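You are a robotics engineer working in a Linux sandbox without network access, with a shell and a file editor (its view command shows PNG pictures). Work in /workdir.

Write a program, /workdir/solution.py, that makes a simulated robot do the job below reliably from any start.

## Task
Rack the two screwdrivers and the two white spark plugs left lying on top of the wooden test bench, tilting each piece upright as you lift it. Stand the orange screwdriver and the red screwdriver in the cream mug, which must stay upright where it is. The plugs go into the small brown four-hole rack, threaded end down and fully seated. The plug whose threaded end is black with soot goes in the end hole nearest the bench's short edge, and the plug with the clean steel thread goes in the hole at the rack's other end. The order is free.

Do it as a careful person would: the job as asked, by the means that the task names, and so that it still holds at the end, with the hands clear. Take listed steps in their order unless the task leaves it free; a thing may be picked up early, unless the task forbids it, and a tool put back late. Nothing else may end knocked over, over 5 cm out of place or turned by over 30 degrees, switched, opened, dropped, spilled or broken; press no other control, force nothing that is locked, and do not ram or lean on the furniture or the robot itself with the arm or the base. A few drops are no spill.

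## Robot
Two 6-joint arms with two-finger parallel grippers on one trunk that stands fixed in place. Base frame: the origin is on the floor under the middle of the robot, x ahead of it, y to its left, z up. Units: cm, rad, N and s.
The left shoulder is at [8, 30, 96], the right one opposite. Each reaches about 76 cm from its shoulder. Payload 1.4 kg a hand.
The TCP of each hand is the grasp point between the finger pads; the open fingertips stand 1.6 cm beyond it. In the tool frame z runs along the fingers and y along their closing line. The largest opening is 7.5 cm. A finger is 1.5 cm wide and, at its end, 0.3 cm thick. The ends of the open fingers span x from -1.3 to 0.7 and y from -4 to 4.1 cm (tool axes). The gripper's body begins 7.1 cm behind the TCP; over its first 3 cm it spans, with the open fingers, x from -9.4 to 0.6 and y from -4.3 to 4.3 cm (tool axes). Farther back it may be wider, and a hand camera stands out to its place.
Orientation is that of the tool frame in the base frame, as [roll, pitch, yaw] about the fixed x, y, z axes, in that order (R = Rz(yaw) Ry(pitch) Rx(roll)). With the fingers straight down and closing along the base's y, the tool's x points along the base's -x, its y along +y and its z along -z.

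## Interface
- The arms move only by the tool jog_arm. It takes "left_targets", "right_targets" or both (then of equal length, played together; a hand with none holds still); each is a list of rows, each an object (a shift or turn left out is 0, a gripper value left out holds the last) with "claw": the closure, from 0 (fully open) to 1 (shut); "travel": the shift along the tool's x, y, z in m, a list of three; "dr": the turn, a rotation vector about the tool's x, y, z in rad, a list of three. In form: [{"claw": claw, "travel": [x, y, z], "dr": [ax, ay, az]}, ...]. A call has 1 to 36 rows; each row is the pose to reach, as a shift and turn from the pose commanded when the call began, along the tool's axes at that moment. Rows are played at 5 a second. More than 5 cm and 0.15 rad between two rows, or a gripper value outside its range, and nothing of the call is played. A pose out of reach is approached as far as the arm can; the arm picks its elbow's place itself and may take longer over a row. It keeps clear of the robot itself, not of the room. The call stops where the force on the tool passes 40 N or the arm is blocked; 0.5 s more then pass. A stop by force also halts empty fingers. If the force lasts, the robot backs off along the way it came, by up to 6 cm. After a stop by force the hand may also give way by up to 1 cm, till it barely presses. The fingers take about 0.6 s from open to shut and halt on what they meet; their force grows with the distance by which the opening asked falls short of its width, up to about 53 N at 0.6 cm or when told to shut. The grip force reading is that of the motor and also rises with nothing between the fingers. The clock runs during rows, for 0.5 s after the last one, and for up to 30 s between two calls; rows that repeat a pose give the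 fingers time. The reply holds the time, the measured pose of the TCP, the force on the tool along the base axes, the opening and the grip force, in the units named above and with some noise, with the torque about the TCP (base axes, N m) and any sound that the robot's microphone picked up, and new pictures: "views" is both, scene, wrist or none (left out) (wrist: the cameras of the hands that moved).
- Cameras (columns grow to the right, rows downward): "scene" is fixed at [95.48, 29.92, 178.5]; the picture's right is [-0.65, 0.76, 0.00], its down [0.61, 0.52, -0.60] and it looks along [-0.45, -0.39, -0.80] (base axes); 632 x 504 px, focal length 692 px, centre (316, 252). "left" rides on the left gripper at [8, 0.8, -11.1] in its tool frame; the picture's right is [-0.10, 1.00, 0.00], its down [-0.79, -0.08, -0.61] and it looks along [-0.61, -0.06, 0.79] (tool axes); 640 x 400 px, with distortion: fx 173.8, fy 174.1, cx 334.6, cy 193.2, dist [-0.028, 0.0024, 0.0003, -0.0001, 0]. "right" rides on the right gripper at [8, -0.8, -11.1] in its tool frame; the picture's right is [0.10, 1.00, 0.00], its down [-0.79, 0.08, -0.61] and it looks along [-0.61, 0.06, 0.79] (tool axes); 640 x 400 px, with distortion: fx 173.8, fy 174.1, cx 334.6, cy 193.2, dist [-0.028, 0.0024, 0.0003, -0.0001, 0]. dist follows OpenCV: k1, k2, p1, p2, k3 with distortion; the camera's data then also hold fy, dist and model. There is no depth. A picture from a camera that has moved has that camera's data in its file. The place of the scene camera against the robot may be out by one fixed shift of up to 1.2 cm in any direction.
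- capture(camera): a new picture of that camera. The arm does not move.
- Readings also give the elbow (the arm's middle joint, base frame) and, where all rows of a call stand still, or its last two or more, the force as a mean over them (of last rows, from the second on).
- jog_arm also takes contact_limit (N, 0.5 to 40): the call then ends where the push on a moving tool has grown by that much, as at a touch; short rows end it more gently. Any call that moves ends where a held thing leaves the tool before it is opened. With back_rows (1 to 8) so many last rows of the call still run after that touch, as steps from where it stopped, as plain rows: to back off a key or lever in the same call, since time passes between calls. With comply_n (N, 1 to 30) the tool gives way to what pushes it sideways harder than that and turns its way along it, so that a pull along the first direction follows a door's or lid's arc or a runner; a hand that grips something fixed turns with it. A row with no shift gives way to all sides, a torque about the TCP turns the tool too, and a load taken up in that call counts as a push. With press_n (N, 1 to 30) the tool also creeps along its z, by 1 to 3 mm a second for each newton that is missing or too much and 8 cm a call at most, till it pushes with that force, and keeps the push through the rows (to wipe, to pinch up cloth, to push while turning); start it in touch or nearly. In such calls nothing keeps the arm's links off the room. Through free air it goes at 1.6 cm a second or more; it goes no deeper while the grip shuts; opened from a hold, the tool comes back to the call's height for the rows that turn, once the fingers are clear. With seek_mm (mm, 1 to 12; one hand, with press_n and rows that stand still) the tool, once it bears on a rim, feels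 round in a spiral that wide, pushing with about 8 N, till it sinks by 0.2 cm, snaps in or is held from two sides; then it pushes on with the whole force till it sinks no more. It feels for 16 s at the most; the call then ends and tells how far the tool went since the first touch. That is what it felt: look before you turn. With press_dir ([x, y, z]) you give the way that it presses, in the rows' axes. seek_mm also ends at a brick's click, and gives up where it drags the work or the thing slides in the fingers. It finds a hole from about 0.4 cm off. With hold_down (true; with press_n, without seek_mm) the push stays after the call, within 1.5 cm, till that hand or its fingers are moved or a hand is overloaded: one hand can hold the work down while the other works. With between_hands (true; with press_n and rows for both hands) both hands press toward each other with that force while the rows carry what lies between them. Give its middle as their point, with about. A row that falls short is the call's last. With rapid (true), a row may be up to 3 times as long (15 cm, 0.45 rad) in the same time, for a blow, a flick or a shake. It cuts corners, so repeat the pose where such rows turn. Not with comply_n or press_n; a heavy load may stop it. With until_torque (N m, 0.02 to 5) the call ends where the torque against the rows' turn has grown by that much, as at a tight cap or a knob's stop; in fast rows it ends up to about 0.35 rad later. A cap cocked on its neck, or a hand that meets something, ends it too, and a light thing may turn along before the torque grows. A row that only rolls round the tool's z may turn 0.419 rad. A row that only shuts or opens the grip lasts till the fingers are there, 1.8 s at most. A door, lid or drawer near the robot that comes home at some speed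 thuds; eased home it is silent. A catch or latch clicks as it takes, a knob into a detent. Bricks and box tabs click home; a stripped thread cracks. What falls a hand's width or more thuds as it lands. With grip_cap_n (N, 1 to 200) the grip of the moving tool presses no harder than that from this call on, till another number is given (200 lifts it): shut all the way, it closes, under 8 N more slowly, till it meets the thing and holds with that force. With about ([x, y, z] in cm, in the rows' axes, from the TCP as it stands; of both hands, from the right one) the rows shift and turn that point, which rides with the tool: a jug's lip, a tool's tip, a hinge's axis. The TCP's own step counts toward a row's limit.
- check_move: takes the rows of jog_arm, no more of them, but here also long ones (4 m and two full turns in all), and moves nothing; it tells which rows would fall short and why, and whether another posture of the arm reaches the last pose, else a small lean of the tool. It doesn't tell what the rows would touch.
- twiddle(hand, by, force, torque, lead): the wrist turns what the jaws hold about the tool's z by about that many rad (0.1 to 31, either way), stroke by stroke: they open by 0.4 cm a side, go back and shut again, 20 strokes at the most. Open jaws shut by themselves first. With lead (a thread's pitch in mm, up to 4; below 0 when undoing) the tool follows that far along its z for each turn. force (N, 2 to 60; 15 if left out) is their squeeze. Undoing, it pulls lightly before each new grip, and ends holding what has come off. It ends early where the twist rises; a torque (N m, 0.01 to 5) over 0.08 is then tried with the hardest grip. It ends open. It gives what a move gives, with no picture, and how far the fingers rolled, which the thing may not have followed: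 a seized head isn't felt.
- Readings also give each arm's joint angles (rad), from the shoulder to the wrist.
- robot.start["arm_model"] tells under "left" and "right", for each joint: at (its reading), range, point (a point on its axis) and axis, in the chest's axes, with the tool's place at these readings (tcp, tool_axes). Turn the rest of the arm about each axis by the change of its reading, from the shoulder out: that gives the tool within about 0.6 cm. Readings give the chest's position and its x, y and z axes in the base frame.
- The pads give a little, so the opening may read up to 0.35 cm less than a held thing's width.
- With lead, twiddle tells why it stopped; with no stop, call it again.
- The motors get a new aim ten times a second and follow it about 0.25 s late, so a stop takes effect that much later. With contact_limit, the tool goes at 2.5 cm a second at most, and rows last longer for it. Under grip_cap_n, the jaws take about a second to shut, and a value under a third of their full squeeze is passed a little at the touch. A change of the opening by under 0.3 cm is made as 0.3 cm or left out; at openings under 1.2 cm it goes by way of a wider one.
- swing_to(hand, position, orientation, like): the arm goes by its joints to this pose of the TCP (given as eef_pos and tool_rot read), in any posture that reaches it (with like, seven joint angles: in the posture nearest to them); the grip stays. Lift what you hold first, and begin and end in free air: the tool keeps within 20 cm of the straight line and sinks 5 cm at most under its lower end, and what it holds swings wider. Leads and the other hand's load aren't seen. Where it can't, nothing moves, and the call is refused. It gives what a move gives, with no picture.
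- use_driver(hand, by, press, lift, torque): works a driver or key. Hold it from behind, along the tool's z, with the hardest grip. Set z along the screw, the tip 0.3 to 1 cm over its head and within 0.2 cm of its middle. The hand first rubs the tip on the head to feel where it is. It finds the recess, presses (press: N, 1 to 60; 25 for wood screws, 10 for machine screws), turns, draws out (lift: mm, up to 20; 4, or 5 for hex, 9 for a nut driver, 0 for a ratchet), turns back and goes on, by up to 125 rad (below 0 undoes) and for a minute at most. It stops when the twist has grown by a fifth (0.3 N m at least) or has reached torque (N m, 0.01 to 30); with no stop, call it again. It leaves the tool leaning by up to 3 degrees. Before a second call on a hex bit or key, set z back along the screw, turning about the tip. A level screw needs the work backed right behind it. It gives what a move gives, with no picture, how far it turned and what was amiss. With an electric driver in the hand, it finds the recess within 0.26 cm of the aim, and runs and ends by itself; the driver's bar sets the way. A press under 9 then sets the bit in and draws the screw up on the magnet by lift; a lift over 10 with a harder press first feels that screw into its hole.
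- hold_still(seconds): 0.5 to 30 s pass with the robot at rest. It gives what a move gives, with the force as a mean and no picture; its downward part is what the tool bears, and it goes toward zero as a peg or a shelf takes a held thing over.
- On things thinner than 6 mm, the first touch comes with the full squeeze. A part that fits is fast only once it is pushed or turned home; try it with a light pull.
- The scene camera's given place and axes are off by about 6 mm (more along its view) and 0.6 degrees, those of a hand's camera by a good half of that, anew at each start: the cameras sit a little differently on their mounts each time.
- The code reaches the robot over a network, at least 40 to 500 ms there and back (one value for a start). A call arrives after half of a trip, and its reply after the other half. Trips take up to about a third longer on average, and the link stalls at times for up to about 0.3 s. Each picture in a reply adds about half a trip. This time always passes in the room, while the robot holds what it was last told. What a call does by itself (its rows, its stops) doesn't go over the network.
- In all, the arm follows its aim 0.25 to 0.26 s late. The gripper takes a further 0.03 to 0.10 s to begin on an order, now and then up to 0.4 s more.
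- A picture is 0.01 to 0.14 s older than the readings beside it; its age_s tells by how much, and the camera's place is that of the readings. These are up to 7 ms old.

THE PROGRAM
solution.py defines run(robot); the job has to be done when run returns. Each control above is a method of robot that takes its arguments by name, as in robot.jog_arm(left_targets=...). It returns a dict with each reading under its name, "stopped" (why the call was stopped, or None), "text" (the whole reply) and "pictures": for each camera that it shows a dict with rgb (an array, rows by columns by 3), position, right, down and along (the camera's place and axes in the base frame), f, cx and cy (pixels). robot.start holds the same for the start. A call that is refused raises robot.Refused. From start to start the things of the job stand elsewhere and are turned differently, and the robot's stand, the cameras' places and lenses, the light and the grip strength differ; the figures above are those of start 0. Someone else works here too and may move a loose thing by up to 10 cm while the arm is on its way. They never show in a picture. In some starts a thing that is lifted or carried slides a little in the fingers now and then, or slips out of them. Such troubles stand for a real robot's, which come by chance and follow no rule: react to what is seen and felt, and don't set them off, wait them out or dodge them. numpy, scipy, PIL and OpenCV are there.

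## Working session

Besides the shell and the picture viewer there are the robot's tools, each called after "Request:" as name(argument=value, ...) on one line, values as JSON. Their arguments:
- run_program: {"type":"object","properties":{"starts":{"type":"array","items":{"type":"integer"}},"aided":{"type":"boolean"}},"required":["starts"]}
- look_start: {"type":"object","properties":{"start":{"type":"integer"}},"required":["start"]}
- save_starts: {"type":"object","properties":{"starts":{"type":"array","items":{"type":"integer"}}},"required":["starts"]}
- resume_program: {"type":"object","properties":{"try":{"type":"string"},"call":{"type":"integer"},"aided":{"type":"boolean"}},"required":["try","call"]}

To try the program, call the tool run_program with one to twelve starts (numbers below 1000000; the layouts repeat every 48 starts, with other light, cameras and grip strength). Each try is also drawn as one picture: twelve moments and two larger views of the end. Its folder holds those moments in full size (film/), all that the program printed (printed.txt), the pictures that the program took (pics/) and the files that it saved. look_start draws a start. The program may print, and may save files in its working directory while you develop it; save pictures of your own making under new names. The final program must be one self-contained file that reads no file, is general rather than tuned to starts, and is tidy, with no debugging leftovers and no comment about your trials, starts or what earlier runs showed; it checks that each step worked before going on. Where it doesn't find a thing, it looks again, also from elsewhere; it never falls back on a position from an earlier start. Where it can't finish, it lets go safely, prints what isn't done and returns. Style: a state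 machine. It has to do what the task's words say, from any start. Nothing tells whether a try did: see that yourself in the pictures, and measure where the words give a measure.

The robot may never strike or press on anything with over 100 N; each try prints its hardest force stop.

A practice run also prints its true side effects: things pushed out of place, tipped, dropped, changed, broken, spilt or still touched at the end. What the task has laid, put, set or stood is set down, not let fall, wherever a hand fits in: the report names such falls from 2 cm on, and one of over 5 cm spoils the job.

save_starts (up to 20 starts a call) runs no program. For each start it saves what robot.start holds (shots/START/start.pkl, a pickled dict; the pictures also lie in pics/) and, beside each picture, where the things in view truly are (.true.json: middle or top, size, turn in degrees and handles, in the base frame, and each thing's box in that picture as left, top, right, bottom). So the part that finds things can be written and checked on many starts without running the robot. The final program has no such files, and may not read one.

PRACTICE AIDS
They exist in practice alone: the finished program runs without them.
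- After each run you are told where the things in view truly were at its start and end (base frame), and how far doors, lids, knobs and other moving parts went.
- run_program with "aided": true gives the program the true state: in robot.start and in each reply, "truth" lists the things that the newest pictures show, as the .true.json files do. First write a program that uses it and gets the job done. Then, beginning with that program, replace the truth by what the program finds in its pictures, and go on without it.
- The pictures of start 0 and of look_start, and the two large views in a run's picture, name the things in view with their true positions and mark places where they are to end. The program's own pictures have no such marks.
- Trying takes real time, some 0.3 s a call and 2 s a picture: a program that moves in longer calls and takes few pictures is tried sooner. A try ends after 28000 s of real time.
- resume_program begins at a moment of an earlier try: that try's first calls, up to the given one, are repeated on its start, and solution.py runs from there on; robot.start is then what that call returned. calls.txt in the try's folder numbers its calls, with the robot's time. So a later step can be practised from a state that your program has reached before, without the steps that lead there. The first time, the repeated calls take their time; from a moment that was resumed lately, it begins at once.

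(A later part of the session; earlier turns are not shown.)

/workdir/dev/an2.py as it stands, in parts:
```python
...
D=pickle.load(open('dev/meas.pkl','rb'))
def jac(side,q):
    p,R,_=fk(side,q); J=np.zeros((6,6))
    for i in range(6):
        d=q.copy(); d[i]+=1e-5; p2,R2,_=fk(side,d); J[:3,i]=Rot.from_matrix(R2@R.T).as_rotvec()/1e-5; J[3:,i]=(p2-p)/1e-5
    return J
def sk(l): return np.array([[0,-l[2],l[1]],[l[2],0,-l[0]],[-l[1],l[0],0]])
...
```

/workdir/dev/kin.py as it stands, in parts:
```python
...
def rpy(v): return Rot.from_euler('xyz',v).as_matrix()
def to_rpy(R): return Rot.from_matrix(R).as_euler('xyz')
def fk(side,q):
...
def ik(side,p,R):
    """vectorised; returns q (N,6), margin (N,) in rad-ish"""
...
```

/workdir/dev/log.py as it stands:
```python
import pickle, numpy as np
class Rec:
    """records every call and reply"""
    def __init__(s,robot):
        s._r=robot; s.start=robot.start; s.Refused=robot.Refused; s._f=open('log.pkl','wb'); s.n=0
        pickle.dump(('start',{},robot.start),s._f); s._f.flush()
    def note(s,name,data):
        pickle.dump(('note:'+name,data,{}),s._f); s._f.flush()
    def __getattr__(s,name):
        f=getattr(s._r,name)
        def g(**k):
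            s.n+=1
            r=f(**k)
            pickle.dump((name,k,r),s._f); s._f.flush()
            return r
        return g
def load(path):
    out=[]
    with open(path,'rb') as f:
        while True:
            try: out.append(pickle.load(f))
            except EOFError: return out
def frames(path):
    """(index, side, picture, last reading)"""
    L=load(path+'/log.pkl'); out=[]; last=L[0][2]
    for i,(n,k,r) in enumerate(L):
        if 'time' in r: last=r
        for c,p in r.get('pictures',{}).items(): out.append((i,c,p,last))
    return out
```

```bash
cd /workdir; cat > dev/an3.py <<'E'
import sys; sys.path.insert(0,'/workdir/dev')
from an2 import *
def grav(side,q):
    def U(q):
        p,R,(S,E,J,W)=fk(side,q)
        return 1.2*(S[2]+E[2])/2+0.9*(E[2]+J[2])/2+0.4*J[2]+0.4*W[2]+0.7*(p+R@[-4.2,0,-9])[2]
    return np.array([-(U(q+1e-4*e)-U(q))/1e-4 for e in np.eye(6)])*0.0981
names=['lin','tanh','prev']
def build(res,use):
    A=[];y=[];prev={}
    for r in res:
        n=7+2*30; a=np.zeros((6,n)); k=7+30*(r['side']=='left'); J=jac(r['side'],r['q']); g=grav(r['side'],r['q'])
        a[:3,:3]=np.eye(3); a[3:,:3]=-sk(r['tcp']-[55,0,86]); a[3:,3:6]=np.eye(3); a[3:,6]=r['pos']-[55,0,86]
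        a[:,k:k+6]=J; a[:3,k+6:k+9]=r['R']; a[3:,k+9:k+12]=r['R']
        if 'lin' in use: a[:,k+12:k+18]=J*g/[1,10,6,1.5,1,.1]
        if 'tanh' in use: a[:,k+18:k+24]=J*np.tanh(g/0.1)
        if 'dq' in use: a[:,k+24:k+30]=J*r['dq']/0.01
        A.append(a); y.append(np.r_[r['w'],r['t']])
    return np.array(A),np.array(y)
from log import load,frames
for run,res in D.items():
    L=load('runs/'+run+'/log.pkl'); F=frames('runs/'+run)
    for r in res:
        i=F[r['j']][0]; r['dq']=np.zeros(6)
        if i>2:
            k=L[i-2][1]; r['dq']=ik(r['side'],k['position'],rpy(k['orientation']))[0][0]-ik(r['side'],r['tcp'],r['R'])[0][0]
for use in [[],['lin'],['lin','tanh'],['lin','dq']]:
  print(use)
  for run,res in D.items():
    A,y=build(res,use); s=np.array([.004]*3+[.1]*3)
    arm=np.r_[[.03]*6,[.005]*3,[.3]*3,[.03]*6,[.01]*6,[.005]*6]
    pr=np.r_[[.003,.003,.01],[1.2,1.2,.3,.015],arm,arm]
    def sol(A,y):
        Aw=(A/s[:,None]).reshape(-1,len(pr)); return np.linalg.solve(Aw.T@Aw+np.diag(pr**-2),Aw.T@(y/s).ravel())
    x=sol(A,y); e=np.array([y[i]-A[i]@sol(np.delete(A,i,0),np.delete(y,i,0)) for i in range(len(A))])
    print(' ',run,'LOO deg',np.degrees(e[:,:3]).std(0).round(2),'cm',e[:,3:].std(0).round(2),'scale %.3f'%x[6])
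    if use==['lin'] or use==['lin','dq']:
      for k in (7,37): print('     dq',np.degrees(x[k:k+6]).round(1),'g',np.degrees(x[k+13:k+18]).round(1),'fr',np.degrees(x[k+24:k+30]).round(2),'mount',x[k+9:k+12].round(2))
E
python3 dev/an3.py
```

```text
[]
  004_start0 LOO deg [0.18 0.25 0.25] cm [0.16 0.18 0.13] scale -0.000
  004_start3 LOO deg [0.34 0.38 0.36] cm [0.18 0.14 0.1 ] scale 0.014
  004_start17 LOO deg [0.21 0.21 0.24] cm [0.14 0.11 0.08] scale 0.001
  004_start26 LOO deg [0.35 0.53 0.36] cm [0.25 0.27 0.27] scale 0.009
['lin']
  004_start0 LOO deg [0.19 0.16 0.23] cm [0.13 0.18 0.13] scale 0.002
     dq [-1.2 -0.1 -0.8  4.2 -1.2  1.4] g [0.5 0.3 0.9 0.9 0.8] fr [0. 0. 0. 0. 0. 0.] mount [-0.27 -0.04 -0.24]
     dq [ 0.2 -0.3 -0.9  2.8 -0.5  2.4] g [ 0.5  0.7  0.4  0.5 -0.6] fr [0. 0. 0. 0. 0. 0.] mount [-0.15  0.08  0.18]
  004_start3 LOO deg [0.35 0.36 0.34] cm [0.18 0.13 0.09] scale 0.016
     dq [ 0.7 -0.5 -1.8  3.6 -0.6 -0.8] g [0.9 0.5 0.5 1.1 0. ] fr [0. 0. 0. 0. 0. 0.] mount [ 0.46 -0.06 -0.69]
     dq [-1.1 -1.2  1.3  3.9 -1.3 -0.8] g [ 0.9 -1.2  0.9  0.8 -0.9] fr [0. 0. 0. 0. 0. 0.] mount [ 0.21  0.08 -0.54]
  004_start17 LOO deg [0.18 0.15 0.21] cm [0.15 0.12 0.09] scale 0.001
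     dq [ 0.4  1.  -0.8  3.2  2.7 -1.4] g [ 0.2 -0.2  0.6  1.1 -0.4] fr [0. 0. 0. 0. 0. 0.] mount [ 0.45  0.25 -0.2 ]
     dq [-0.2  0.4  1.   1.  -1.3  0.3] g [ 0.3 -0.6  0.5  0.7 -0.4] fr [0. 0. 0. 0. 0. 0.] mount [-0.09  0.11  0.37]
  004_start26 LOO deg [0.25 0.5  0.36] cm [0.24 0.27 0.28] scale 0.011
     dq [-1.4  1.1  0.9  3.   0.6 -0.9] g [-0.  -2.5  1.9 -0.3 -1.1] fr [0. 0. 0. 0. 0. 0.] mount [-0.29  0.15  0.2 ]
     dq [ 0.9  0.2 -0.3 -0.1 -0.5  1.2] g [ 0.4 -0.1  0.6  0.6 -0.2] fr [0. 0. 0. 0. 0. 0.] mount [-0.67  0.15  0.14]
['lin', 'tanh']
  004_start0 LOO deg [0.18 0.18 0.23] cm [0.13 0.18 0.13] scale 0.002
  004_start3 LOO deg [0.36 0.34 0.31] cm [0.18 0.13 0.09] scale 0.014
  004_start17 LOO deg [0.18 0.12 0.21] cm [0.15 0.12 0.08] scale 0.001
  004_start26 LOO deg [0.25 0.54 0.35] cm [0.25 0.27 0.28] scale 0.011
['lin', 'dq']
  004_start0 LOO deg [0.19 0.17 0.19] cm [0.13 0.15 0.12] scale -0.000
     dq [-1.2 -0.4 -0.6  4.1 -1.2  1.3] g [ 0.7  0.4  0.8  0.8 -0. ] fr [-0.55 -0.04  0.02  0.08 -0.21 -0.04] mount [-0.29 -0.04 -0.31]
     dq [ 0.2 -0.4 -0.5  2.7 -0.6  2.5] g [ 0.5  0.3  0.5  0.4 -0.5] fr [-0.41 -0.04 -0.05 -0.02 -0.11  0.11] mount [-0.12  0.1   0.16]
  004_start3 LOO deg [0.33 0.37 0.34] cm [0.16 0.13 0.09] scale 0.014
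     dq [ 0.6 -0.3 -2.1  3.6 -0.6 -0.9] g [ 0.9  0.6  0.6 -0.3 -0.2] fr [-0.48 -0.    0.08  0.12 -0.27  0.03] mount [ 0.47 -0.03 -0.7 ]
     dq [-1.2 -1.2  1.3  3.6 -1.3 -0.9] g [ 0.9 -1.1  1.1  0.9 -1. ] fr [-0.16 -0.08 -0.03  0.12  0.12 -0.  ] mount [ 0.23  0.09 -0.53]
  004_start17 LOO deg [0.19 0.13 0.17] cm [0.12 0.09 0.09] scale 0.002
     dq [ 0.4  1.1 -0.7  2.9  2.6 -1.4] g [ 0.1 -0.1  0.6  0.8 -0.2] fr [-0.29 -0.04 -0.    0.09 -0.08 -0.04] mount [ 0.45  0.23 -0.2 ]
     dq [-0.1  0.1  1.1  0.9 -1.2  0.4] g [ 0.5 -0.6  0.5  0.6 -0. ] fr [-0.5  -0.05 -0.04 -0.03  0.03 -0.06] mount [-0.06  0.11  0.38]
  004_start26 LOO deg [0.24 0.56 0.4 ] cm [0.23 0.2  0.27] scale 0.012
     dq [-1.6  1.1  0.1  2.5  0.4 -0.9] g [-0.6 -0.2  1.4 -0.  -0.7] fr [-0.64 -0.16 -0.38  0.    0.03 -0.01] mount [-0.37  0.14  0.15]
     dq [ 1.1  0.4 -0.6 -0.  -0.5  1.2] g [ 0.5 -0.2  0.5  0.5 -0.5] fr [-0.33  0.06  0.17  0.13 -0.03 -0.11] mount [-0.62  0.16  0.17]
```

```bash
cd /workdir; cat > solution.py <<'E'
import sys, os
sys.path.insert(0,'/workdir/dev')
from kin import *
from log import Rec
def run(robot):
    rb=Rec(robot); side='right'
    up=[dict(travel=[0.01*i,0,-0.03*i]) for i in range(1,5)]
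    rb.jog_arm(right_targets=up)
    qc=np.array([0.2,0.6,1.1,0.3,1.5,0.1]); p,R,_=fk(side,qc)
    rb.swing_to(hand=side,position=list(map(float,p)),orientation=list(map(float,to_rpy(R))))
    def go(q,n=1,hold=0):
        nonlocal qc
        p0,R0,_=fk(side,qc); rows=[]
        for t in list(np.arange(1,n+1)/n)+[1]*hold:
            p,R,_=fk(side,qc+(q-qc)*t)
            rows.append(dict(travel=list(R0.T@(p-p0)/100),dr=list(Rot.from_matrix(R0.T@R).as_rotvec())))
        r=rb.jog_arm(right_targets=rows); qc=q; rb.note('q',q)
    for st,n in [(0.003,14),(-0.003,16),(0.008,8),(-0.008,8)]:
        for i in range(n): go(qc+st)
    for i in range(3): go(qc,hold=3)
    for i in range(4): go(qc+0.06*(-1)**i,n=3); go(qc,hold=2)
    for i in range(4): go(qc+0.06*(-1)**i,n=10); go(qc,hold=2)
    for c in (0.5,0.7,0.85,1.0,0.6,0.0):
        r=rb.jog_arm(right_targets=[dict(claw=c)],views='wrist'); print(c,r['right_grip_width'],r['right_grip_force'],r['time'])
E
```

```text
(no output)
```

Request:
run_program(starts=[3,26])

```text
start 3: the program ran to its end; ended at 99 s after 73 calls; force stops 0; side effects: none; picture: runs/005_start3/film.png
truly, at the start (base frame, cm): spare spark plug middle [57.0, -1.0, 87.0], turned 1.0 degrees; fourth plug rack hole top [64.5, 17.0, 87.2], turned 0.0 degrees; short screwdriver middle [49.6, -6.5, 87.3], turned 88.0 degrees; mug middle [67.2, 6.0, 90.7], turned -70.0 degrees; short screwdriver middle [58.2, -14.3, 87.3], turned -76.0 degrees; fouled spark plug middle [45.0, 0.9, 87.0], turned 0.0 degrees; first plug rack hole top [49.5, 17.0, 87.2], turned 0.0 degrees; plug tester blast button middle [51.0, 37.2, 91.2], slid to -0.0 (shut 0.0, open 0.5); plug tester power switch middle [59.0, 35.9, 90.0], turned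 to -0.0 degrees (shut 0.0, open 50.0); plug tester spark button middle [67.0, 37.2, 91.2], slid to -0.0 (shut 0.0, open 0.5); hitch ball middle [72.0, 28.0, 91.4], turned 0.0 degrees; test bench spark plug drawer middle [70.0, -3.7, 73.8], slid to 0.0 (shut 0.0, open 35.9)
truly, at the end (base frame, cm): spare spark plug middle [57.0, -1.0, 87.0], turned 1.0 degrees; fourth plug rack hole top [64.5, 17.0, 87.2], turned 0.0 degrees; short screwdriver middle [49.6, -6.5, 87.3], turned 88.0 degrees; mug middle [67.2, 6.0, 90.7], turned -70.0 degrees; short screwdriver middle [58.2, -14.3, 87.3], turned -76.0 degrees; fouled spark plug middle [45.0, 0.9, 87.0], turned 0.0 degrees; first plug rack hole top [49.5, 17.0, 87.2], turned 0.0 degrees; plug tester blast button middle [51.0, 37.2, 91.2], slid to -0.0 (shut 0.0, open 0.5); plug tester power switch middle [59.0, 35.9, 90.0], turned to -0.0 degrees (shut 0.0, open 50.0); plug tester spark button middle [67.0, 37.2, 91.2], slid to -0.0 (shut 0.0, open 0.5); hitch ball middle [72.0, 28.0, 91.4], turned 0.0 degrees; tail lamp middle [85.0, 16.0, 87.5], turned 0.0 degrees
truly, parts that move: plug tester blast button slides from 0 (shut) to 5 (open) mm: -0 at the start, -0 to -0 on the way, -0 at the end; plug tester power switch turns from 0 (shut) to 50 (open) degrees: -0 at the start, -0 to -0 on the way, -0 at the end; plug tester spark button slides from 0 (shut) to 5 (open) mm: -0 at the start, -0 to -0 on the way, -0 at the end; test bench spark plug drawer slides from 0 (shut) to 359 (open) mm: 0 at the start, 0 to 0 on the way, 0 at the end; test bench lamp drawer slides from 0 (shut) to 359 (open) mm: 0 at the start, 0 to 0 on the way, 0 at the end
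0.5 3.8 0.2 90.9
0.7 2.3 0.1 92.4
0.85 1.1 0.1 93.9
1.0 0.0 39.4 95.4
0.6 3.0 0.2 96.9
0.0 7.45 0.0 98.8

start 26: the program ran to its end; ended at 90 s after 73 calls; force stops 0; side effects: none; picture: runs/005_start26/film.png
truly, at the start (base frame, cm): spare spark plug middle [57.0, -21.0, 87.0], turned 1.0 degrees; fourth plug rack hole top [64.5, -3.0, 87.2], turned 0.0 degrees; short screwdriver middle [49.6, -26.5, 87.3], turned 88.0 degrees; mug middle [81.5, -15.8, 90.7], turned 46.0 degrees; short screwdriver middle [56.6, -37.3, 87.3], turned -48.0 degrees; fouled spark plug middle [45.0, -19.1, 87.0], turned 0.0 degrees; first plug rack hole top [49.5, -3.0, 87.2], turned 0.0 degrees; plug tester blast button middle [51.0, 17.2, 91.2], slid to -0.0 (shut 0.0, open 0.5); plug tester power switch middle [59.0, 15.9, 90.0], turned to -0.0 degrees (shut 0.0, open 50.0); plug tester spark button middle [67.0, 17.2, 91.2], slid to -0.0 (shut 0.0, open 0.5); test bench spark plug drawer middle [70.0, -23.7, 73.8], slid to 0.0 (shut 0.0, open 35.9)
truly, at the end (base frame, cm): spare spark plug middle [57.0, -21.0, 87.0], turned 1.0 degrees; fourth plug rack hole top [64.5, -3.0, 87.2], turned 0.0 degrees; short screwdriver middle [49.6, -26.5, 87.3], turned 88.0 degrees; mug middle [81.5, -15.8, 90.7], turned 46.0 degrees; short screwdriver middle [56.6, -37.3, 87.3], turned -48.0 degrees; fouled spark plug middle [45.0, -19.1, 87.0], turned 0.0 degrees; first plug rack hole top [49.5, -3.0, 87.2], turned 0.0 degrees; tail lamp middle [85.0, -4.0, 87.5], turned 0.0 degrees; hitch ball middle [72.0, 8.0, 91.4], turned 0.0 degrees; plug tester power switch middle [59.0, 15.9, 90.0], turned to -0.0 degrees (shut 0.0, open 50.0); test bench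 spark plug drawer middle [70.0, -23.7, 73.8], slid to 0.0 (shut 0.0, open 35.9); plug tester spark button middle [67.0, 17.2, 91.2], slid to -0.0 (shut 0.0, open 0.5); lamp tester power switch middle [86.5, 13.9, 90.5], turned to -0.0 degrees (shut 0.0, open 50.0); amber marker lamp middle [102.0, -8.0, 87.0], turned 0.0 degrees; lamp tester circuit dial middle [95.0, 14.7, 91.2], turned to 0.0 degrees (shut 0.0, open 135.0); red marker lamp middle [103.0, 3.0, 87.0], turned 0.0 degrees
truly, parts that move: plug tester blast button slides from 0 (shut) to 5 (open) mm: -0 at the start, -0 to -0 on the way, -0 at the end; plug tester power switch turns from 0 (shut) to 50 (open) degrees: -0 at the start, -0 to -0 on the way, -0 at the end; plug tester spark button slides from 0 (shut) to 5 (open) mm: -0 at the start, -0 to -0 on the way, -0 at the end; test bench spark plug drawer slides from 0 (shut) to 359 (open) mm: 0 at the start, 0 to 0 on the way, 0 at the end; lamp tester power switch turns from 0 (shut) to 50 (open) degrees: -0 at the start, -0 to -0 on the way, -0 at the end; lamp tester circuit dial turns from 0 (shut) to 135 (open) degrees: 0 at the start, 0 to 0 on the way, 0 at the end
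0.5 3.8 0.1 82.7
0.7 2.3 0.1 84.0
0.85 1.1 0.0 85.3
1.0 0.0 38.0 86.7
0.6 2.99 0.1 87.9
0.0 7.47 0.0 89.5
```

```bash
cd /workdir; python3 - <<'E'
import sys; sys.path.insert(0,'dev')
from cam import *; from log import *
np.set_printoptions(suppress=True,linewidth=200)
for run in ['005_start3']:
    L=load(f'runs/{run}/log.pkl'); k=0
    for i,(n,a,r) in enumerate(L):
        if n=='note:q':
            r=L[i-1][2]; q=ik('right',r['right_eef_pos'],rpy(r['right_tool_rot']))[0][0]; p=fk('right',a)[0]
            print(k,((a-[0.2,0.6,1.1,0.3,1.5,0.1])[0]*1000).round(),((np.delete(r['right_joint angles'],2)-a)*1000).round().astype(int),(r['right_eef_pos']-p).round(2),r['right_force']); k+=1
E
```

```text
0 3.0 [ -2 -11   0  -3   1  -4] [-0.04 -0.24  0.77] [4.5, 0.6, 2.7]
1 6.0 [ -2 -13  -3  -2  -2  -5] [-0.06 -0.18  0.93] [-1.6, -0.3, 0.6]
2 9.0 [ -3 -14   3  -5  -5  -4] [-0.06 -0.21  0.84] [1.6, -1.4, 1.9]
3 12.0 [ -4 -15   7 -10  -8  -4] [-0.05 -0.19  0.84] [-6.8, -2.1, -1.2]
4 15.0 [ -2 -15   4  -4  -2  -2] [-0.11 -0.18  0.81] [-3.1, -1.7, -0.5]
5 18.0 [ -5 -14   1  -7  -5  -5] [ 0.01 -0.23  1.  ] [-2.1, -1.1, 1.2]
6 21.0 [ -5 -12   1  -2  -8  -6] [-0.06 -0.21  0.79] [-3.0, -0.8, -0.1]
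7 24.0 [ -2 -15   2  -6  -2  -5] [-0.04 -0.19  0.99] [1.7, -0.2, 1.0]
8 27.0 [ -4 -16   6  -9  -5  -7] [ 0.   -0.23  0.93] [-5.3, -2.0, 0.4]
9 30.0 [-1 -9 -1  2 -1 -3] [-0.03 -0.15  0.54] [-6.4, -2.8, -1.1]
10 33.0 [ -3 -10  -4   0  -4  -6] [ 0.01 -0.17  0.78] [-2.2, -0.8, 0.3]
11 36.0 [-4 -9  0 -4 -7 -5] [ 0.05 -0.12  0.72] [-4.3, -2.1, -0.5]
12 39.0 [ -2 -14   6  -9  -1  -5] [-0.01 -0.17  0.66] [3.7, 0.7, 2.6]
13 42.0 [ -3 -14   3  -7  -3  -9] [ 0.01 -0.18  0.78] [0.7, -0.1, 3.0]
14 39.0 [ 0 -7 -1  3 -1 -6] [-0.09 -0.08  0.37] [-9.4, -2.4, -2.7]
15 36.0 [ 0 -4  0  6  2 -3] [-0.11 -0.1   0.15] [1.4, 0.3, -0.2]
16 33.0 [ 3 -1  1  4  5  0] [-0.13  0.1  -0.05] [0.5, -0.9, -0.7]
17 30.0 [ 4  2 -1  7  6  3] [-0.12  0.06 -0.24] [-5.5, -0.5, -2.8]
18 27.0 [2 5 2 5 2 2] [-0.1   0.11 -0.48] [1.3, 0.5, -0.7]
19 24.0 [5 8 5 6 5 5] [-0.16  0.17 -0.83] [-7.5, -0.3, -2.9]
20 21.0 [6 9 1 0 8 6] [-0.01  0.21 -0.63] [2.7, 0.9, 0.4]
21 18.0 [ 4 12  3  5  0  6] [-0.06  0.18 -0.91] [6.9, 3.3, 0.9]
22 15.0 [ 7 15  6 -1  5  7] [ 0.    0.3  -1.11] [6.3, 0.9, 1.0]
23 12.0 [ 4 18  7  2  8  8] [-0.02  0.14 -1.4 ] [0.9, 1.5, -1.3]
24 9.0 [ 2 18 -4  5  2  4] [ 0.08  0.15 -1.  ] [8.6, 2.9, 2.2]
25 6.0 [ 3 19  2  1  5  7] [ 0.09  0.18 -1.21] [1.0, 1.2, -0.8]
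26 3.0 [ 1 18  4  1  0  5] [ 0.08  0.08 -1.22] [5.3, 1.8, 1.3]
27 0.0 [ 2 18  7  4  3  8] [ 0.01  0.18 -1.36] [2.4, 1.4, -1.5]
28 -3.0 [ 4 17  3  8  4  2] [-0.02  0.19 -1.3 ] [8.4, 2.4, 1.1]
29 -6.0 [ 3 17  4  6  5  4] [ 0.01  0.18 -1.4 ] [3.0, 0.7, 0.0]
30 2.0 [-1  9  1 -5 -1 -3] [ 0.15 -0.03 -0.47] [8.0, 1.4, 3.6]
31 10.0 [-4  1  0  2 -2 -5] [ 0.05 -0.23 -0.1 ] [-10.5, -1.9, -4.3]
32 18.0 [-5 -5 -6  1 -7 -8] [ 0.04 -0.2   0.58] [-0.7, -0.2, 1.5]
33 26.0 [ -3 -13   0  -7  -6  -7] [-0.   -0.14  0.96] [4.7, 0.2, 3.0]
34 34.0 [ -4 -13  -5  -2  -7  -5] [ 0.05 -0.1   0.98] [-3.2, -0.3, 0.1]
35 42.0 [ -1 -12  -4  -7  -3  -8] [ 0.12 -0.07  1.04] [-2.2, -1.2, 2.3]
36 50.0 [ -4 -16   4 -13  -7  -3] [ 0.09 -0.11  1.05] [1.9, 0.1, 2.8]
37 58.0 [ -3 -14   4  -9  -3  -4] [ 0.09 -0.18  0.83] [-5.1, -2.8, -2.6]
38 50.0 [ 1 -8  2  1  5  4] [-0.09  0.04  0.34] [5.7, 1.7, 3.0]
39 42.0 [4 2 6 2 4 5] [-0.19  0.16 -0.41] [-10.8, -1.6, -3.4]
40 34.0 [2 8 2 8 2 4] [-0.13  0.04 -0.75] [0.5, 0.1, -0.5]
41 26.0 [ 4 16  0  7  5  5] [-0.07  0.16 -1.06] [4.6, 2.0, 0.1]
42 18.0 [ 5 19 -3 12  7  2] [-0.04  0.25 -1.23] [9.3, 2.1, -0.2]
43 10.0 [ 3 18  0  9  5  2] [-0.01  0.18 -1.27] [0.5, 0.5, -2.0]
44 2.0 [ 4 19  6  7  2  4] [-0.02  0.15 -1.56] [-3.6, -0.5, -2.9]
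45 -6.0 [ 3 17  2  6  3  4] [ 0.02  0.16 -1.25] [4.1, 1.5, -0.9]
46 -6.0 [ 3 17  2  6  5  4] [ 0.02  0.15 -1.24] [2.9, 0.9, -0.4]
47 -6.0 [ 3 17  2  6  5  4] [ 0.02  0.14 -1.22] [1.8, 0.7, -0.7]
48 -6.0 [ 3 17  2  6  5  4] [ 0.04  0.14 -1.2 ] [2.0, 1.3, -1.6]
49 54.0 [ -3 -13  -2  -3  -2  -6] [ 0.06 -0.12  0.96] [-10.2, -3.2, -3.1]
50 54.0 [ -3 -13  -2   0  -2  -6] [-0.01 -0.1   0.87] [-5.0, -1.8, -0.9]
51 -6.0 [ 3 20 -1 15  7  7] [-0.    0.1  -1.52] [-1.3, -0.5, -2.6]
52 -6.0 [ 3 20 -1 15  7  7] [ 0.01  0.08 -1.48] [1.1, 0.0, -2.4]
53 54.0 [ -3 -17  -2 -14  -8  -4] [ 0.16 -0.02  1.33] [1.7, 0.8, 3.1]
54 54.0 [ -3 -17   1 -14  -8  -4] [ 0.1  -0.01  1.18] [0.0, -1.0, 0.9]
55 -6.0 [ 1 17 14  4  5  4] [-0.06  0.07 -1.71] [-6.6, -0.7, -3.7]
56 -6.0 [ 3 15 14  3  5  4] [-0.05  0.06 -1.63] [1.2, 0.6, -1.7]
57 54.0 [ -1 -10  -4  -1  -1  -6] [ 0.06 -0.05  0.8 ] [-9.8, -3.8, -1.9]
58 54.0 [ -1 -10  -4  -1  -2  -6] [ 0.05 -0.04  0.81] [-4.4, -1.9, -0.6]
59 -6.0 [ 3 20 -1 13  7  4] [ 0.02  0.16 -1.39] [8.9, 2.0, 0.4]
60 -6.0 [ 3 20 -1 13  5  4] [ 0.02  0.17 -1.39] [3.4, 0.7, -0.7]
61 54.0 [ -4 -13   0 -10  -6  -7] [ 0.13 -0.14  0.95] [5.7, 0.7, 2.9]
62 54.0 [ -4 -13   1  -8  -6  -7] [ 0.13 -0.15  0.84] [0.8, 0.0, 1.5]
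63 -6.0 [ 3 20  4  8  3  5] [ 0.03  0.15 -1.47] [5.9, 1.6, 0.9]
64 -6.0 [ 3 20  4  8  3  5] [ 0.04  0.15 -1.46] [2.7, 0.7, -0.8]
```

```bash
cd /workdir; ls; ls dev runs; cat dev/kin.py dev/cam.py dev/log.py dev/reg.py dev/mont.py
```

```text
dev
pics
runs
shots
solution.py
start0
dev:
__pycache__
an1.py
an2.py
an3.py
cam.py
kin.py
log.py
m1.png
m2.png
m3.png
meas.pkl
mont.py
reg.py

runs:
003_start0
004_start0
004_start17
004_start26
004_start3
005_start26
005_start3
import numpy as np
from scipy.spatial.transform import Rotation as Rot
L1,L2,BEND,L3=26.4,25.224,0.2402,7.4
TOOL=np.array([4.4,0,16.64])
LIM=np.array([[-2.583,3.019],[-1.536,2.059],[0.035,3.054],[-1.536,1.536],[0.035,3.107],[-2.059,2.059]])
def rx(a): c,s=np.cos(a),np.sin(a); return np.array([[1,0,0],[0,c,-s],[0,s,c]])
def ry(a): c,s=np.cos(a),np.sin(a); return np.array([[c,0,s],[0,1,0],[-s,0,c]])
def rz(a): c,s=np.cos(a),np.sin(a); return np.array([[c,-s,0],[s,c,0],[0,0,1]])
def rpy(v): return Rot.from_euler('xyz',v).as_matrix()
def to_rpy(R): return Rot.from_matrix(R).as_euler('xyz')
def fk(side,q):
    m=1 if side=='right' else -1
    B=np.array([6,-30*m,96.0])
    R=rz(m*q[0]); S=B+R@[2,0,0]
    E=S+R@ry(q[1])@[0,0,L1]
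    J=E+R@ry(q[1]+q[2]-BEND)@[0,0,L2]
    R4=R@ry(q[1]+q[2]+q[3]); W=J+R4@[0,0,L3]
    Rt=R4@rx(m*(q[4]-np.pi/2))@rz(m*q[5])
    return W+Rt@TOOL,Rt,(S,E,J,W)
def ik(side,p,R):
    """vectorised; returns q (N,6), margin (N,) in rad-ish"""
    m=1 if side=='right' else -1
    p=np.atleast_2d(p); R=np.asarray(R).reshape(-1,3,3)
    W=p-R@TOOL-np.array([6,-30*m,96.0])
    a=np.arctan2(W[:,1],W[:,0]); r=np.hypot(W[:,0],W[:,1])-2
    c,s=np.cos(a),np.sin(a)
    def loc(v): return c*v[:,0]+s*v[:,1],-s*v[:,0]+c*v[:,1],v[:,2]
    zr,zt,zz=loc(R[:,:,2]); xr,xt,xz=loc(R[:,:,0]); yr,yt,yz=loc(R[:,:,1])
    b=-np.arcsin(np.clip(zt,-1,1)); S=np.arctan2(zr,zz); S=np.where(S<-np.pi/4,S+2*np.pi,S)
    ex=xr*np.cos(S)-xz*np.sin(S); ey=yr*np.cos(S)-yz*np.sin(S)
    g=np.arctan2(-ey,ex)
    jr=r-L3*np.sin(S); jz=W[:,2]-L3*np.cos(S); D=np.hypot(jr,jz)
    el=np.arccos(np.clip((D*D-L1*L1-L2*L2)/(2*L1*L2),-1,1))
    q2=np.arctan2(jr,jz)-np.arctan2(L2*np.sin(el),L1+L2*np.cos(el))
    q3=el+BEND
    q=np.stack([m*a,q2,q3,S-q2-q3,m*b+np.pi/2,m*g],1)
    lim=np.minimum(q-LIM[:,0],LIM[:,1]-q).min(1)
    return q,lim,L1+L2-D
import numpy as np, cv2, json, pickle
from kin import *
class Cam:
    def __init__(s,p):
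        s.rgb=p.get('rgb'); s.pos=np.array(p['position'],float)
        R=np.array([p['right'],p['down'],p['along']],float).T
        u,_,vt=np.linalg.svd(R); s.R=u@vt
        s.fx=p['f']; s.fy=p.get('fy',p['f']); s.cx=p['cx']; s.cy=p['cy']
        s.k=np.array(p.get('dist',np.zeros(5)),float)
    def moved(s,w,t):
        import copy; c=copy.copy(s); c.R=Rot.from_rotvec(w).as_matrix()@s.R; c.pos=s.pos+t; return c
    def proj(s,P):
        Q=(np.asarray(P,float)-s.pos)@s.R
        z=np.maximum(Q[...,2],1e-3); x=np.clip(Q[...,0]/z,-4,4); y=np.clip(Q[...,1]/z,-4,4)
        r2=x*x+y*y; k1,k2,p1,p2,k3=s.k; g=1+r2*(k1+r2*(k2+r2*k3))
        return np.stack([s.fx*(x*g+2*p1*x*y+p2*(r2+2*x*x))+s.cx,s.fy*(y*g+p1*(r2+2*y*y)+2*p2*x*y)+s.cy],-1)
    def ray(s,uv):
        uv=np.asarray(uv,float); xd=(uv[...,0]-s.cx)/s.fx; yd=(uv[...,1]-s.cy)/s.fy; x,y=xd,yd
        k1,k2,p1,p2,k3=s.k
        for _ in range(8):
            r2=x*x+y*y; g=1+r2*(k1+r2*(k2+r2*k3))
            x,y=(xd-2*p1*x*y-p2*(r2+2*x*x))/g,(yd-p1*(r2+2*y*y)-2*p2*x*y)/g
        return np.stack([x,y,np.ones_like(x)],-1)@s.R.T
    def onz(s,uv,z):
        d=s.ray(uv); return s.pos+d*((z-s.pos[2])/d[...,2])[...,None]
    def ortho(s,x0,x1,y0,y1,z,res):
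        X,Y=np.meshgrid(np.arange(x0,x1,res),np.arange(y0,y1,res),indexing='ij')
        uv=s.proj(np.stack([X,Y,np.full_like(X,z)],-1)).astype(np.float32)
        return cv2.remap(s.rgb,uv[...,0],uv[...,1],cv2.INTER_LINEAR)
def shot(s): return pickle.load(open(f'/workdir/shots/{s}/start.pkl','rb'))
def truth(s):
    T={}
    for c in ['scene','left','right']:
        for t in json.load(open(f'/workdir/shots/{s}/pics/000_{c}.true.json'))['things']:
            T[(t['name'],tuple(t.get('centre',t.get('top'))))]=t
    return list(T.values())
def bgr(i): return np.ascontiguousarray(i[...,::-1])
import pickle, numpy as np
class Rec:
    """records every call and reply"""
    def __init__(s,robot):
        s._r=robot; s.start=robot.start; s.Refused=robot.Refused; s._f=open('log.pkl','wb'); s.n=0
        pickle.dump(('start',{},robot.start),s._f); s._f.flush()
    def note(s,name,data):
        pickle.dump(('note:'+name,data,{}),s._f); s._f.flush()
    def __getattr__(s,name):
        f=getattr(s._r,name)
        def g(**k):
            s.n+=1
            r=f(**k)
            pickle.dump((name,k,r),s._f); s._f.flush()
            return r
        return g
def load(path):
    out=[]
    with open(path,'rb') as f:
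        while True:
            try: out.append(pickle.load(f))
            except EOFError: return out
def frames(path):
    """(index, side, picture, last reading)"""
    L=load(path+'/log.pkl'); out=[]; last=L[0][2]
    for i,(n,k,r) in enumerate(L):
        if 'time' in r: last=r
        for c,p in r.get('pictures',{}).items(): out.append((i,c,p,last))
    return out
from cam import *
BENCH=86.0
RES=0.2; X0,X1,Y0,Y1=30.,100.,-50.,40.
GX,GY=np.meshgrid(np.arange(X0,X1,RES),np.arange(Y0,Y1,RES),indexing='ij')
GRID=np.stack([GX,GY,np.full_like(GX,BENCH)],-1)
BANDS=[(0.8,3.0),(0.4,1.5),(0.17,0.8)]
def blur(a,s): return cv2.GaussianBlur(a,(0,0),s)
HANDMASK=np.zeros((400,640),np.uint8)
cv2.fillPoly(HANDMASK,[np.array([(280,160),(390,160),(470,250),(470,300),(420,400),(245,400),(190,300),(190,250)])],1)
def grain(cam,wrist,dbg=None):
    """band-passed wood texture on the bench plane"""
    uv=cam.proj(GRID).astype(np.float32); h,w=cam.rgb.shape[:2]
    Q=(GRID-cam.pos)@cam.R
    ok=(Q[...,2]>0.4*np.linalg.norm(Q,axis=-1))&(uv[...,0]>1)&(uv[...,0]<w-2)&(uv[...,1]>1)&(uv[...,1]<h-2)
    img=cam.rgb.astype(np.float32)
    d=np.linalg.norm(GRID-cam.pos,axis=-1); hgt=cam.pos[2]-BENCH
    foot=d*d/hgt/cam.fx*(Q[...,2]/d)
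    def rm(i): return cv2.remap(i,uv[...,0],uv[...,1],cv2.INTER_LINEAR)
    t=np.clip(RES/foot/3-0.3,0,1)[...,None].astype(np.float32)
    o=rm(img)*(1-t)+rm(blur(img,1.3))*t
    if wrist: ok&=cv2.remap(HANDMASK,uv[...,0],uv[...,1],cv2.INTER_NEAREST)==0
    L=np.log(o+4); lum=L.mean(2); S=blur(L,1.0)
    u=S[...,0]-S[...,1]; v=S[...,1]-S[...,2]
    wood=ok&(u>0.08)&(u<0.5)&(v>0.08)&(v<0.65)&(o.max(2)<250)&(S.mean(2)>3.6)
    g=np.hypot(*np.gradient(blur(lum,0.8)))
    wood&=cv2.dilate((g>0.075).astype(np.uint8),np.ones((5,5)))==0
    wood=cv2.morphologyEx(wood.astype(np.uint8),cv2.MORPH_OPEN,np.ones((7,7)))
    wood=cv2.erode(wood,np.ones((3,3))).astype(np.float32)
    C=np.dstack([lum,L[...,0]-L[...,2]])*wood[...,None]
    def sm(s): return blur(C,s/RES)/(blur(wood,s/RES)[...,None]+1e-4)
    out=[]
    for lo,hi in BANDS:
        F=(sm(lo)-sm(hi))*wood[...,None]
        e=blur(F*F,2.5*hi/RES)/(blur(wood,2.5*hi/RES)[...,None]+1e-4)
        F=np.clip(F/np.sqrt(e+0.004**2),-2.5,2.5)
        W=wood*np.clip(1.5-foot/(lo*3.5),0,1)
        out.append((F.astype(np.float32),W.astype(np.float32)))
    return out
class Map:
    def __init__(s,cam):
        s.L=[]
        for F,W in grain(cam,False):
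            gx,gy=np.gradient(F,RES,axis=(0,1))
            m=cv2.erode((W>0).astype(np.uint8),np.ones((3,3)))[...,None]
            s.L.append((np.dstack([F,W]).astype(np.float32),(np.dstack([gx,gy])*m).astype(np.float32)))
CH=[(0.6,1.0),(1.0,0.8),(1.0,0.3)]
def samples(cam,G,lv,n):
    F,W=G[lv]; idx=np.flatnonzero(W>0.2)
    if len(idx)>n: idx=np.random.default_rng(0).choice(idx,n,replace=False)
    rays=(GRID.reshape(-1,3)[idx]-cam.pos)@cam.R
    return rays,F.reshape(-1,2)[idx],W.ravel()[idx],np.count_nonzero(W>0.2)*RES*RES
def refine(M,lv,S,Rs,ps,R0,p0,info,iters):
    """batched Gauss-Newton; error state = (rotvec about camera, shift), prior information matrix info"""
    rays,f,w,area=S; A,B=M.L[lv]; cw=np.array(CH[lv]); K=len(Rs)
    dof=area/(BANDS[lv][0]*5)**2/max(len(w),1)
    for it in range(iters+1):
        d=rays@Rs.transpose(0,2,1); dz=np.minimum(d[...,2],-0.3); t=(BENCH-ps[:,2:3])/dz
        r=d*t[...,None]; P=ps[:,None]+r
        a=((P[...,1]-Y0)/RES).astype(np.float32); b=((P[...,0]-X0)/RES).astype(np.float32)
        m=cv2.remap(A,a,b,cv2.INTER_LINEAR); ww=(w*m[...,2])[...,None]*cw
        x=np.hstack([Rot.from_matrix(Rs@R0.T).as_rotvec(),ps-p0])
        num=(ww*f*m[...,:2]).sum((1,2)); ncc=num/np.sqrt((ww*f*f).sum((1,2))*(ww*m[...,:2]**2).sum((1,2))+1e-9)
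        z=ncc*np.sqrt(ww.sum((1,2))*dof)
        g=cv2.remap(B,a,b,cv2.INTER_LINEAR); gx,gy=g[...,:2],g[...,2:]
        gz=-(gx*(d[...,0]/dz)[...,None]+gy*(d[...,1]/dz)[...,None])
        rx_,ry_,rz_=r[...,0:1],r[...,1:2],r[...,2:3]
        J=np.stack([ry_*gz-rz_*gy,rz_*gx-rx_*gz,rx_*gy-ry_*gx,gx,gy,gz],-1).reshape(K,-1,6)
        rho=np.clip(ncc,0.3,1)[:,None,None]
        e=(f-rho*m[...,:2]).reshape(K,-1); k=(ww.reshape(K,-1)*dof)/(1+e*e/4)
        Jk=J*k[...,None]; H=Jk.transpose(0,2,1)@J*rho*0.8
        if it==iters: break
        step=np.linalg.solve(H+info,((Jk*e[...,None]).sum(1)-x@info)[...,None])[...,0]
        Rs=Rot.from_rotvec(step[:,:3]).as_matrix()@Rs; ps=ps+step[:,3:]
    return Rs,ps,ncc,z,np.einsum('ki,ij,kj->k',x,info,x),H
def register(M,cam,tcp,sr=0.05,st=0.8,verbose=False):
    l=cam.pos-tcp; T=np.eye(6); T[3:,:3]=-np.array([[0,-l[2],l[1]],[l[2],0,-l[0]],[-l[1],l[0],0]])
    cov=T@np.diag([sr]*3+[st]*3)**2@T.T; info=np.linalg.inv(cov)
    G=grain(cam,True)
    rng=np.random.default_rng(1); X=rng.normal(size=(60,6))@np.linalg.cholesky(cov).T; X[0]=0
    Rs=Rot.from_rotvec(X[:,:3]).as_matrix()@cam.R; ps=cam.pos+X[:,3:]
    for lv,n,keep,iters in [(0,500,14,10),(1,1500,4,8),(2,5000,1,8)]:
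        S=samples(cam,G,lv,n)
        if len(S[0])<100: return None
        Rs,ps,ncc,z,pr,H=refine(M,lv,S,Rs,ps,cam.R,cam.pos,info,iters)
        o=np.argsort(-(z*abs(z)-pr))[:keep]; Rs,ps=Rs[o],ps[o]
        if verbose: print(lv,round(S[3]),ncc[o][:4].round(2),z[o][:4].round(1),pr[o][:4].round(1))
    c=cam.moved(np.zeros(3),np.zeros(3)); c.R,c.pos=Rs[0],ps[0]
    G=grain(c,True); S=samples(c,G,2,8000)
    if len(S[0])<100: return None
    Rs,ps,ncc,z,pr,H=refine(M,2,S,Rs,ps,cam.R,cam.pos,info,8)
    c.R,c.pos=Rs[0],ps[0]
    return c,ncc[0],z[0],np.linalg.inv(H[0]+info)
import sys, cv2, numpy as np
def mont(files, out, cols=3, scale=1.0, labels=None):
    ims=[cv2.imread(f) if isinstance(f,str) else f for f in files]
    ims=[cv2.resize(i,None,fx=scale,fy=scale,interpolation=cv2.INTER_AREA if scale<1 else cv2.INTER_CUBIC) for i in ims]
    h=max(i.shape[0] for i in ims); w=max(i.shape[1] for i in ims)
    rows=(len(ims)+cols-1)//cols
    M=np.zeros((rows*h,cols*w,3),np.uint8)
    for k,i in enumerate(ims):
        i=i.copy()
        lab=labels[k] if labels else (files[k][-28:] if isinstance(files[k],str) else str(k))
        cv2.putText(i,lab,(3,13),0,0.45,(0,255,255),1)
        M[k//cols*h:k//cols*h+i.shape[0],k%cols*w:k%cols*w+i.shape[1]]=i
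    cv2.imwrite(out,M)
if __name__=='__main__':
    mont(sys.argv[4:],sys.argv[1],int(sys.argv[2]),float(sys.argv[3]))
```

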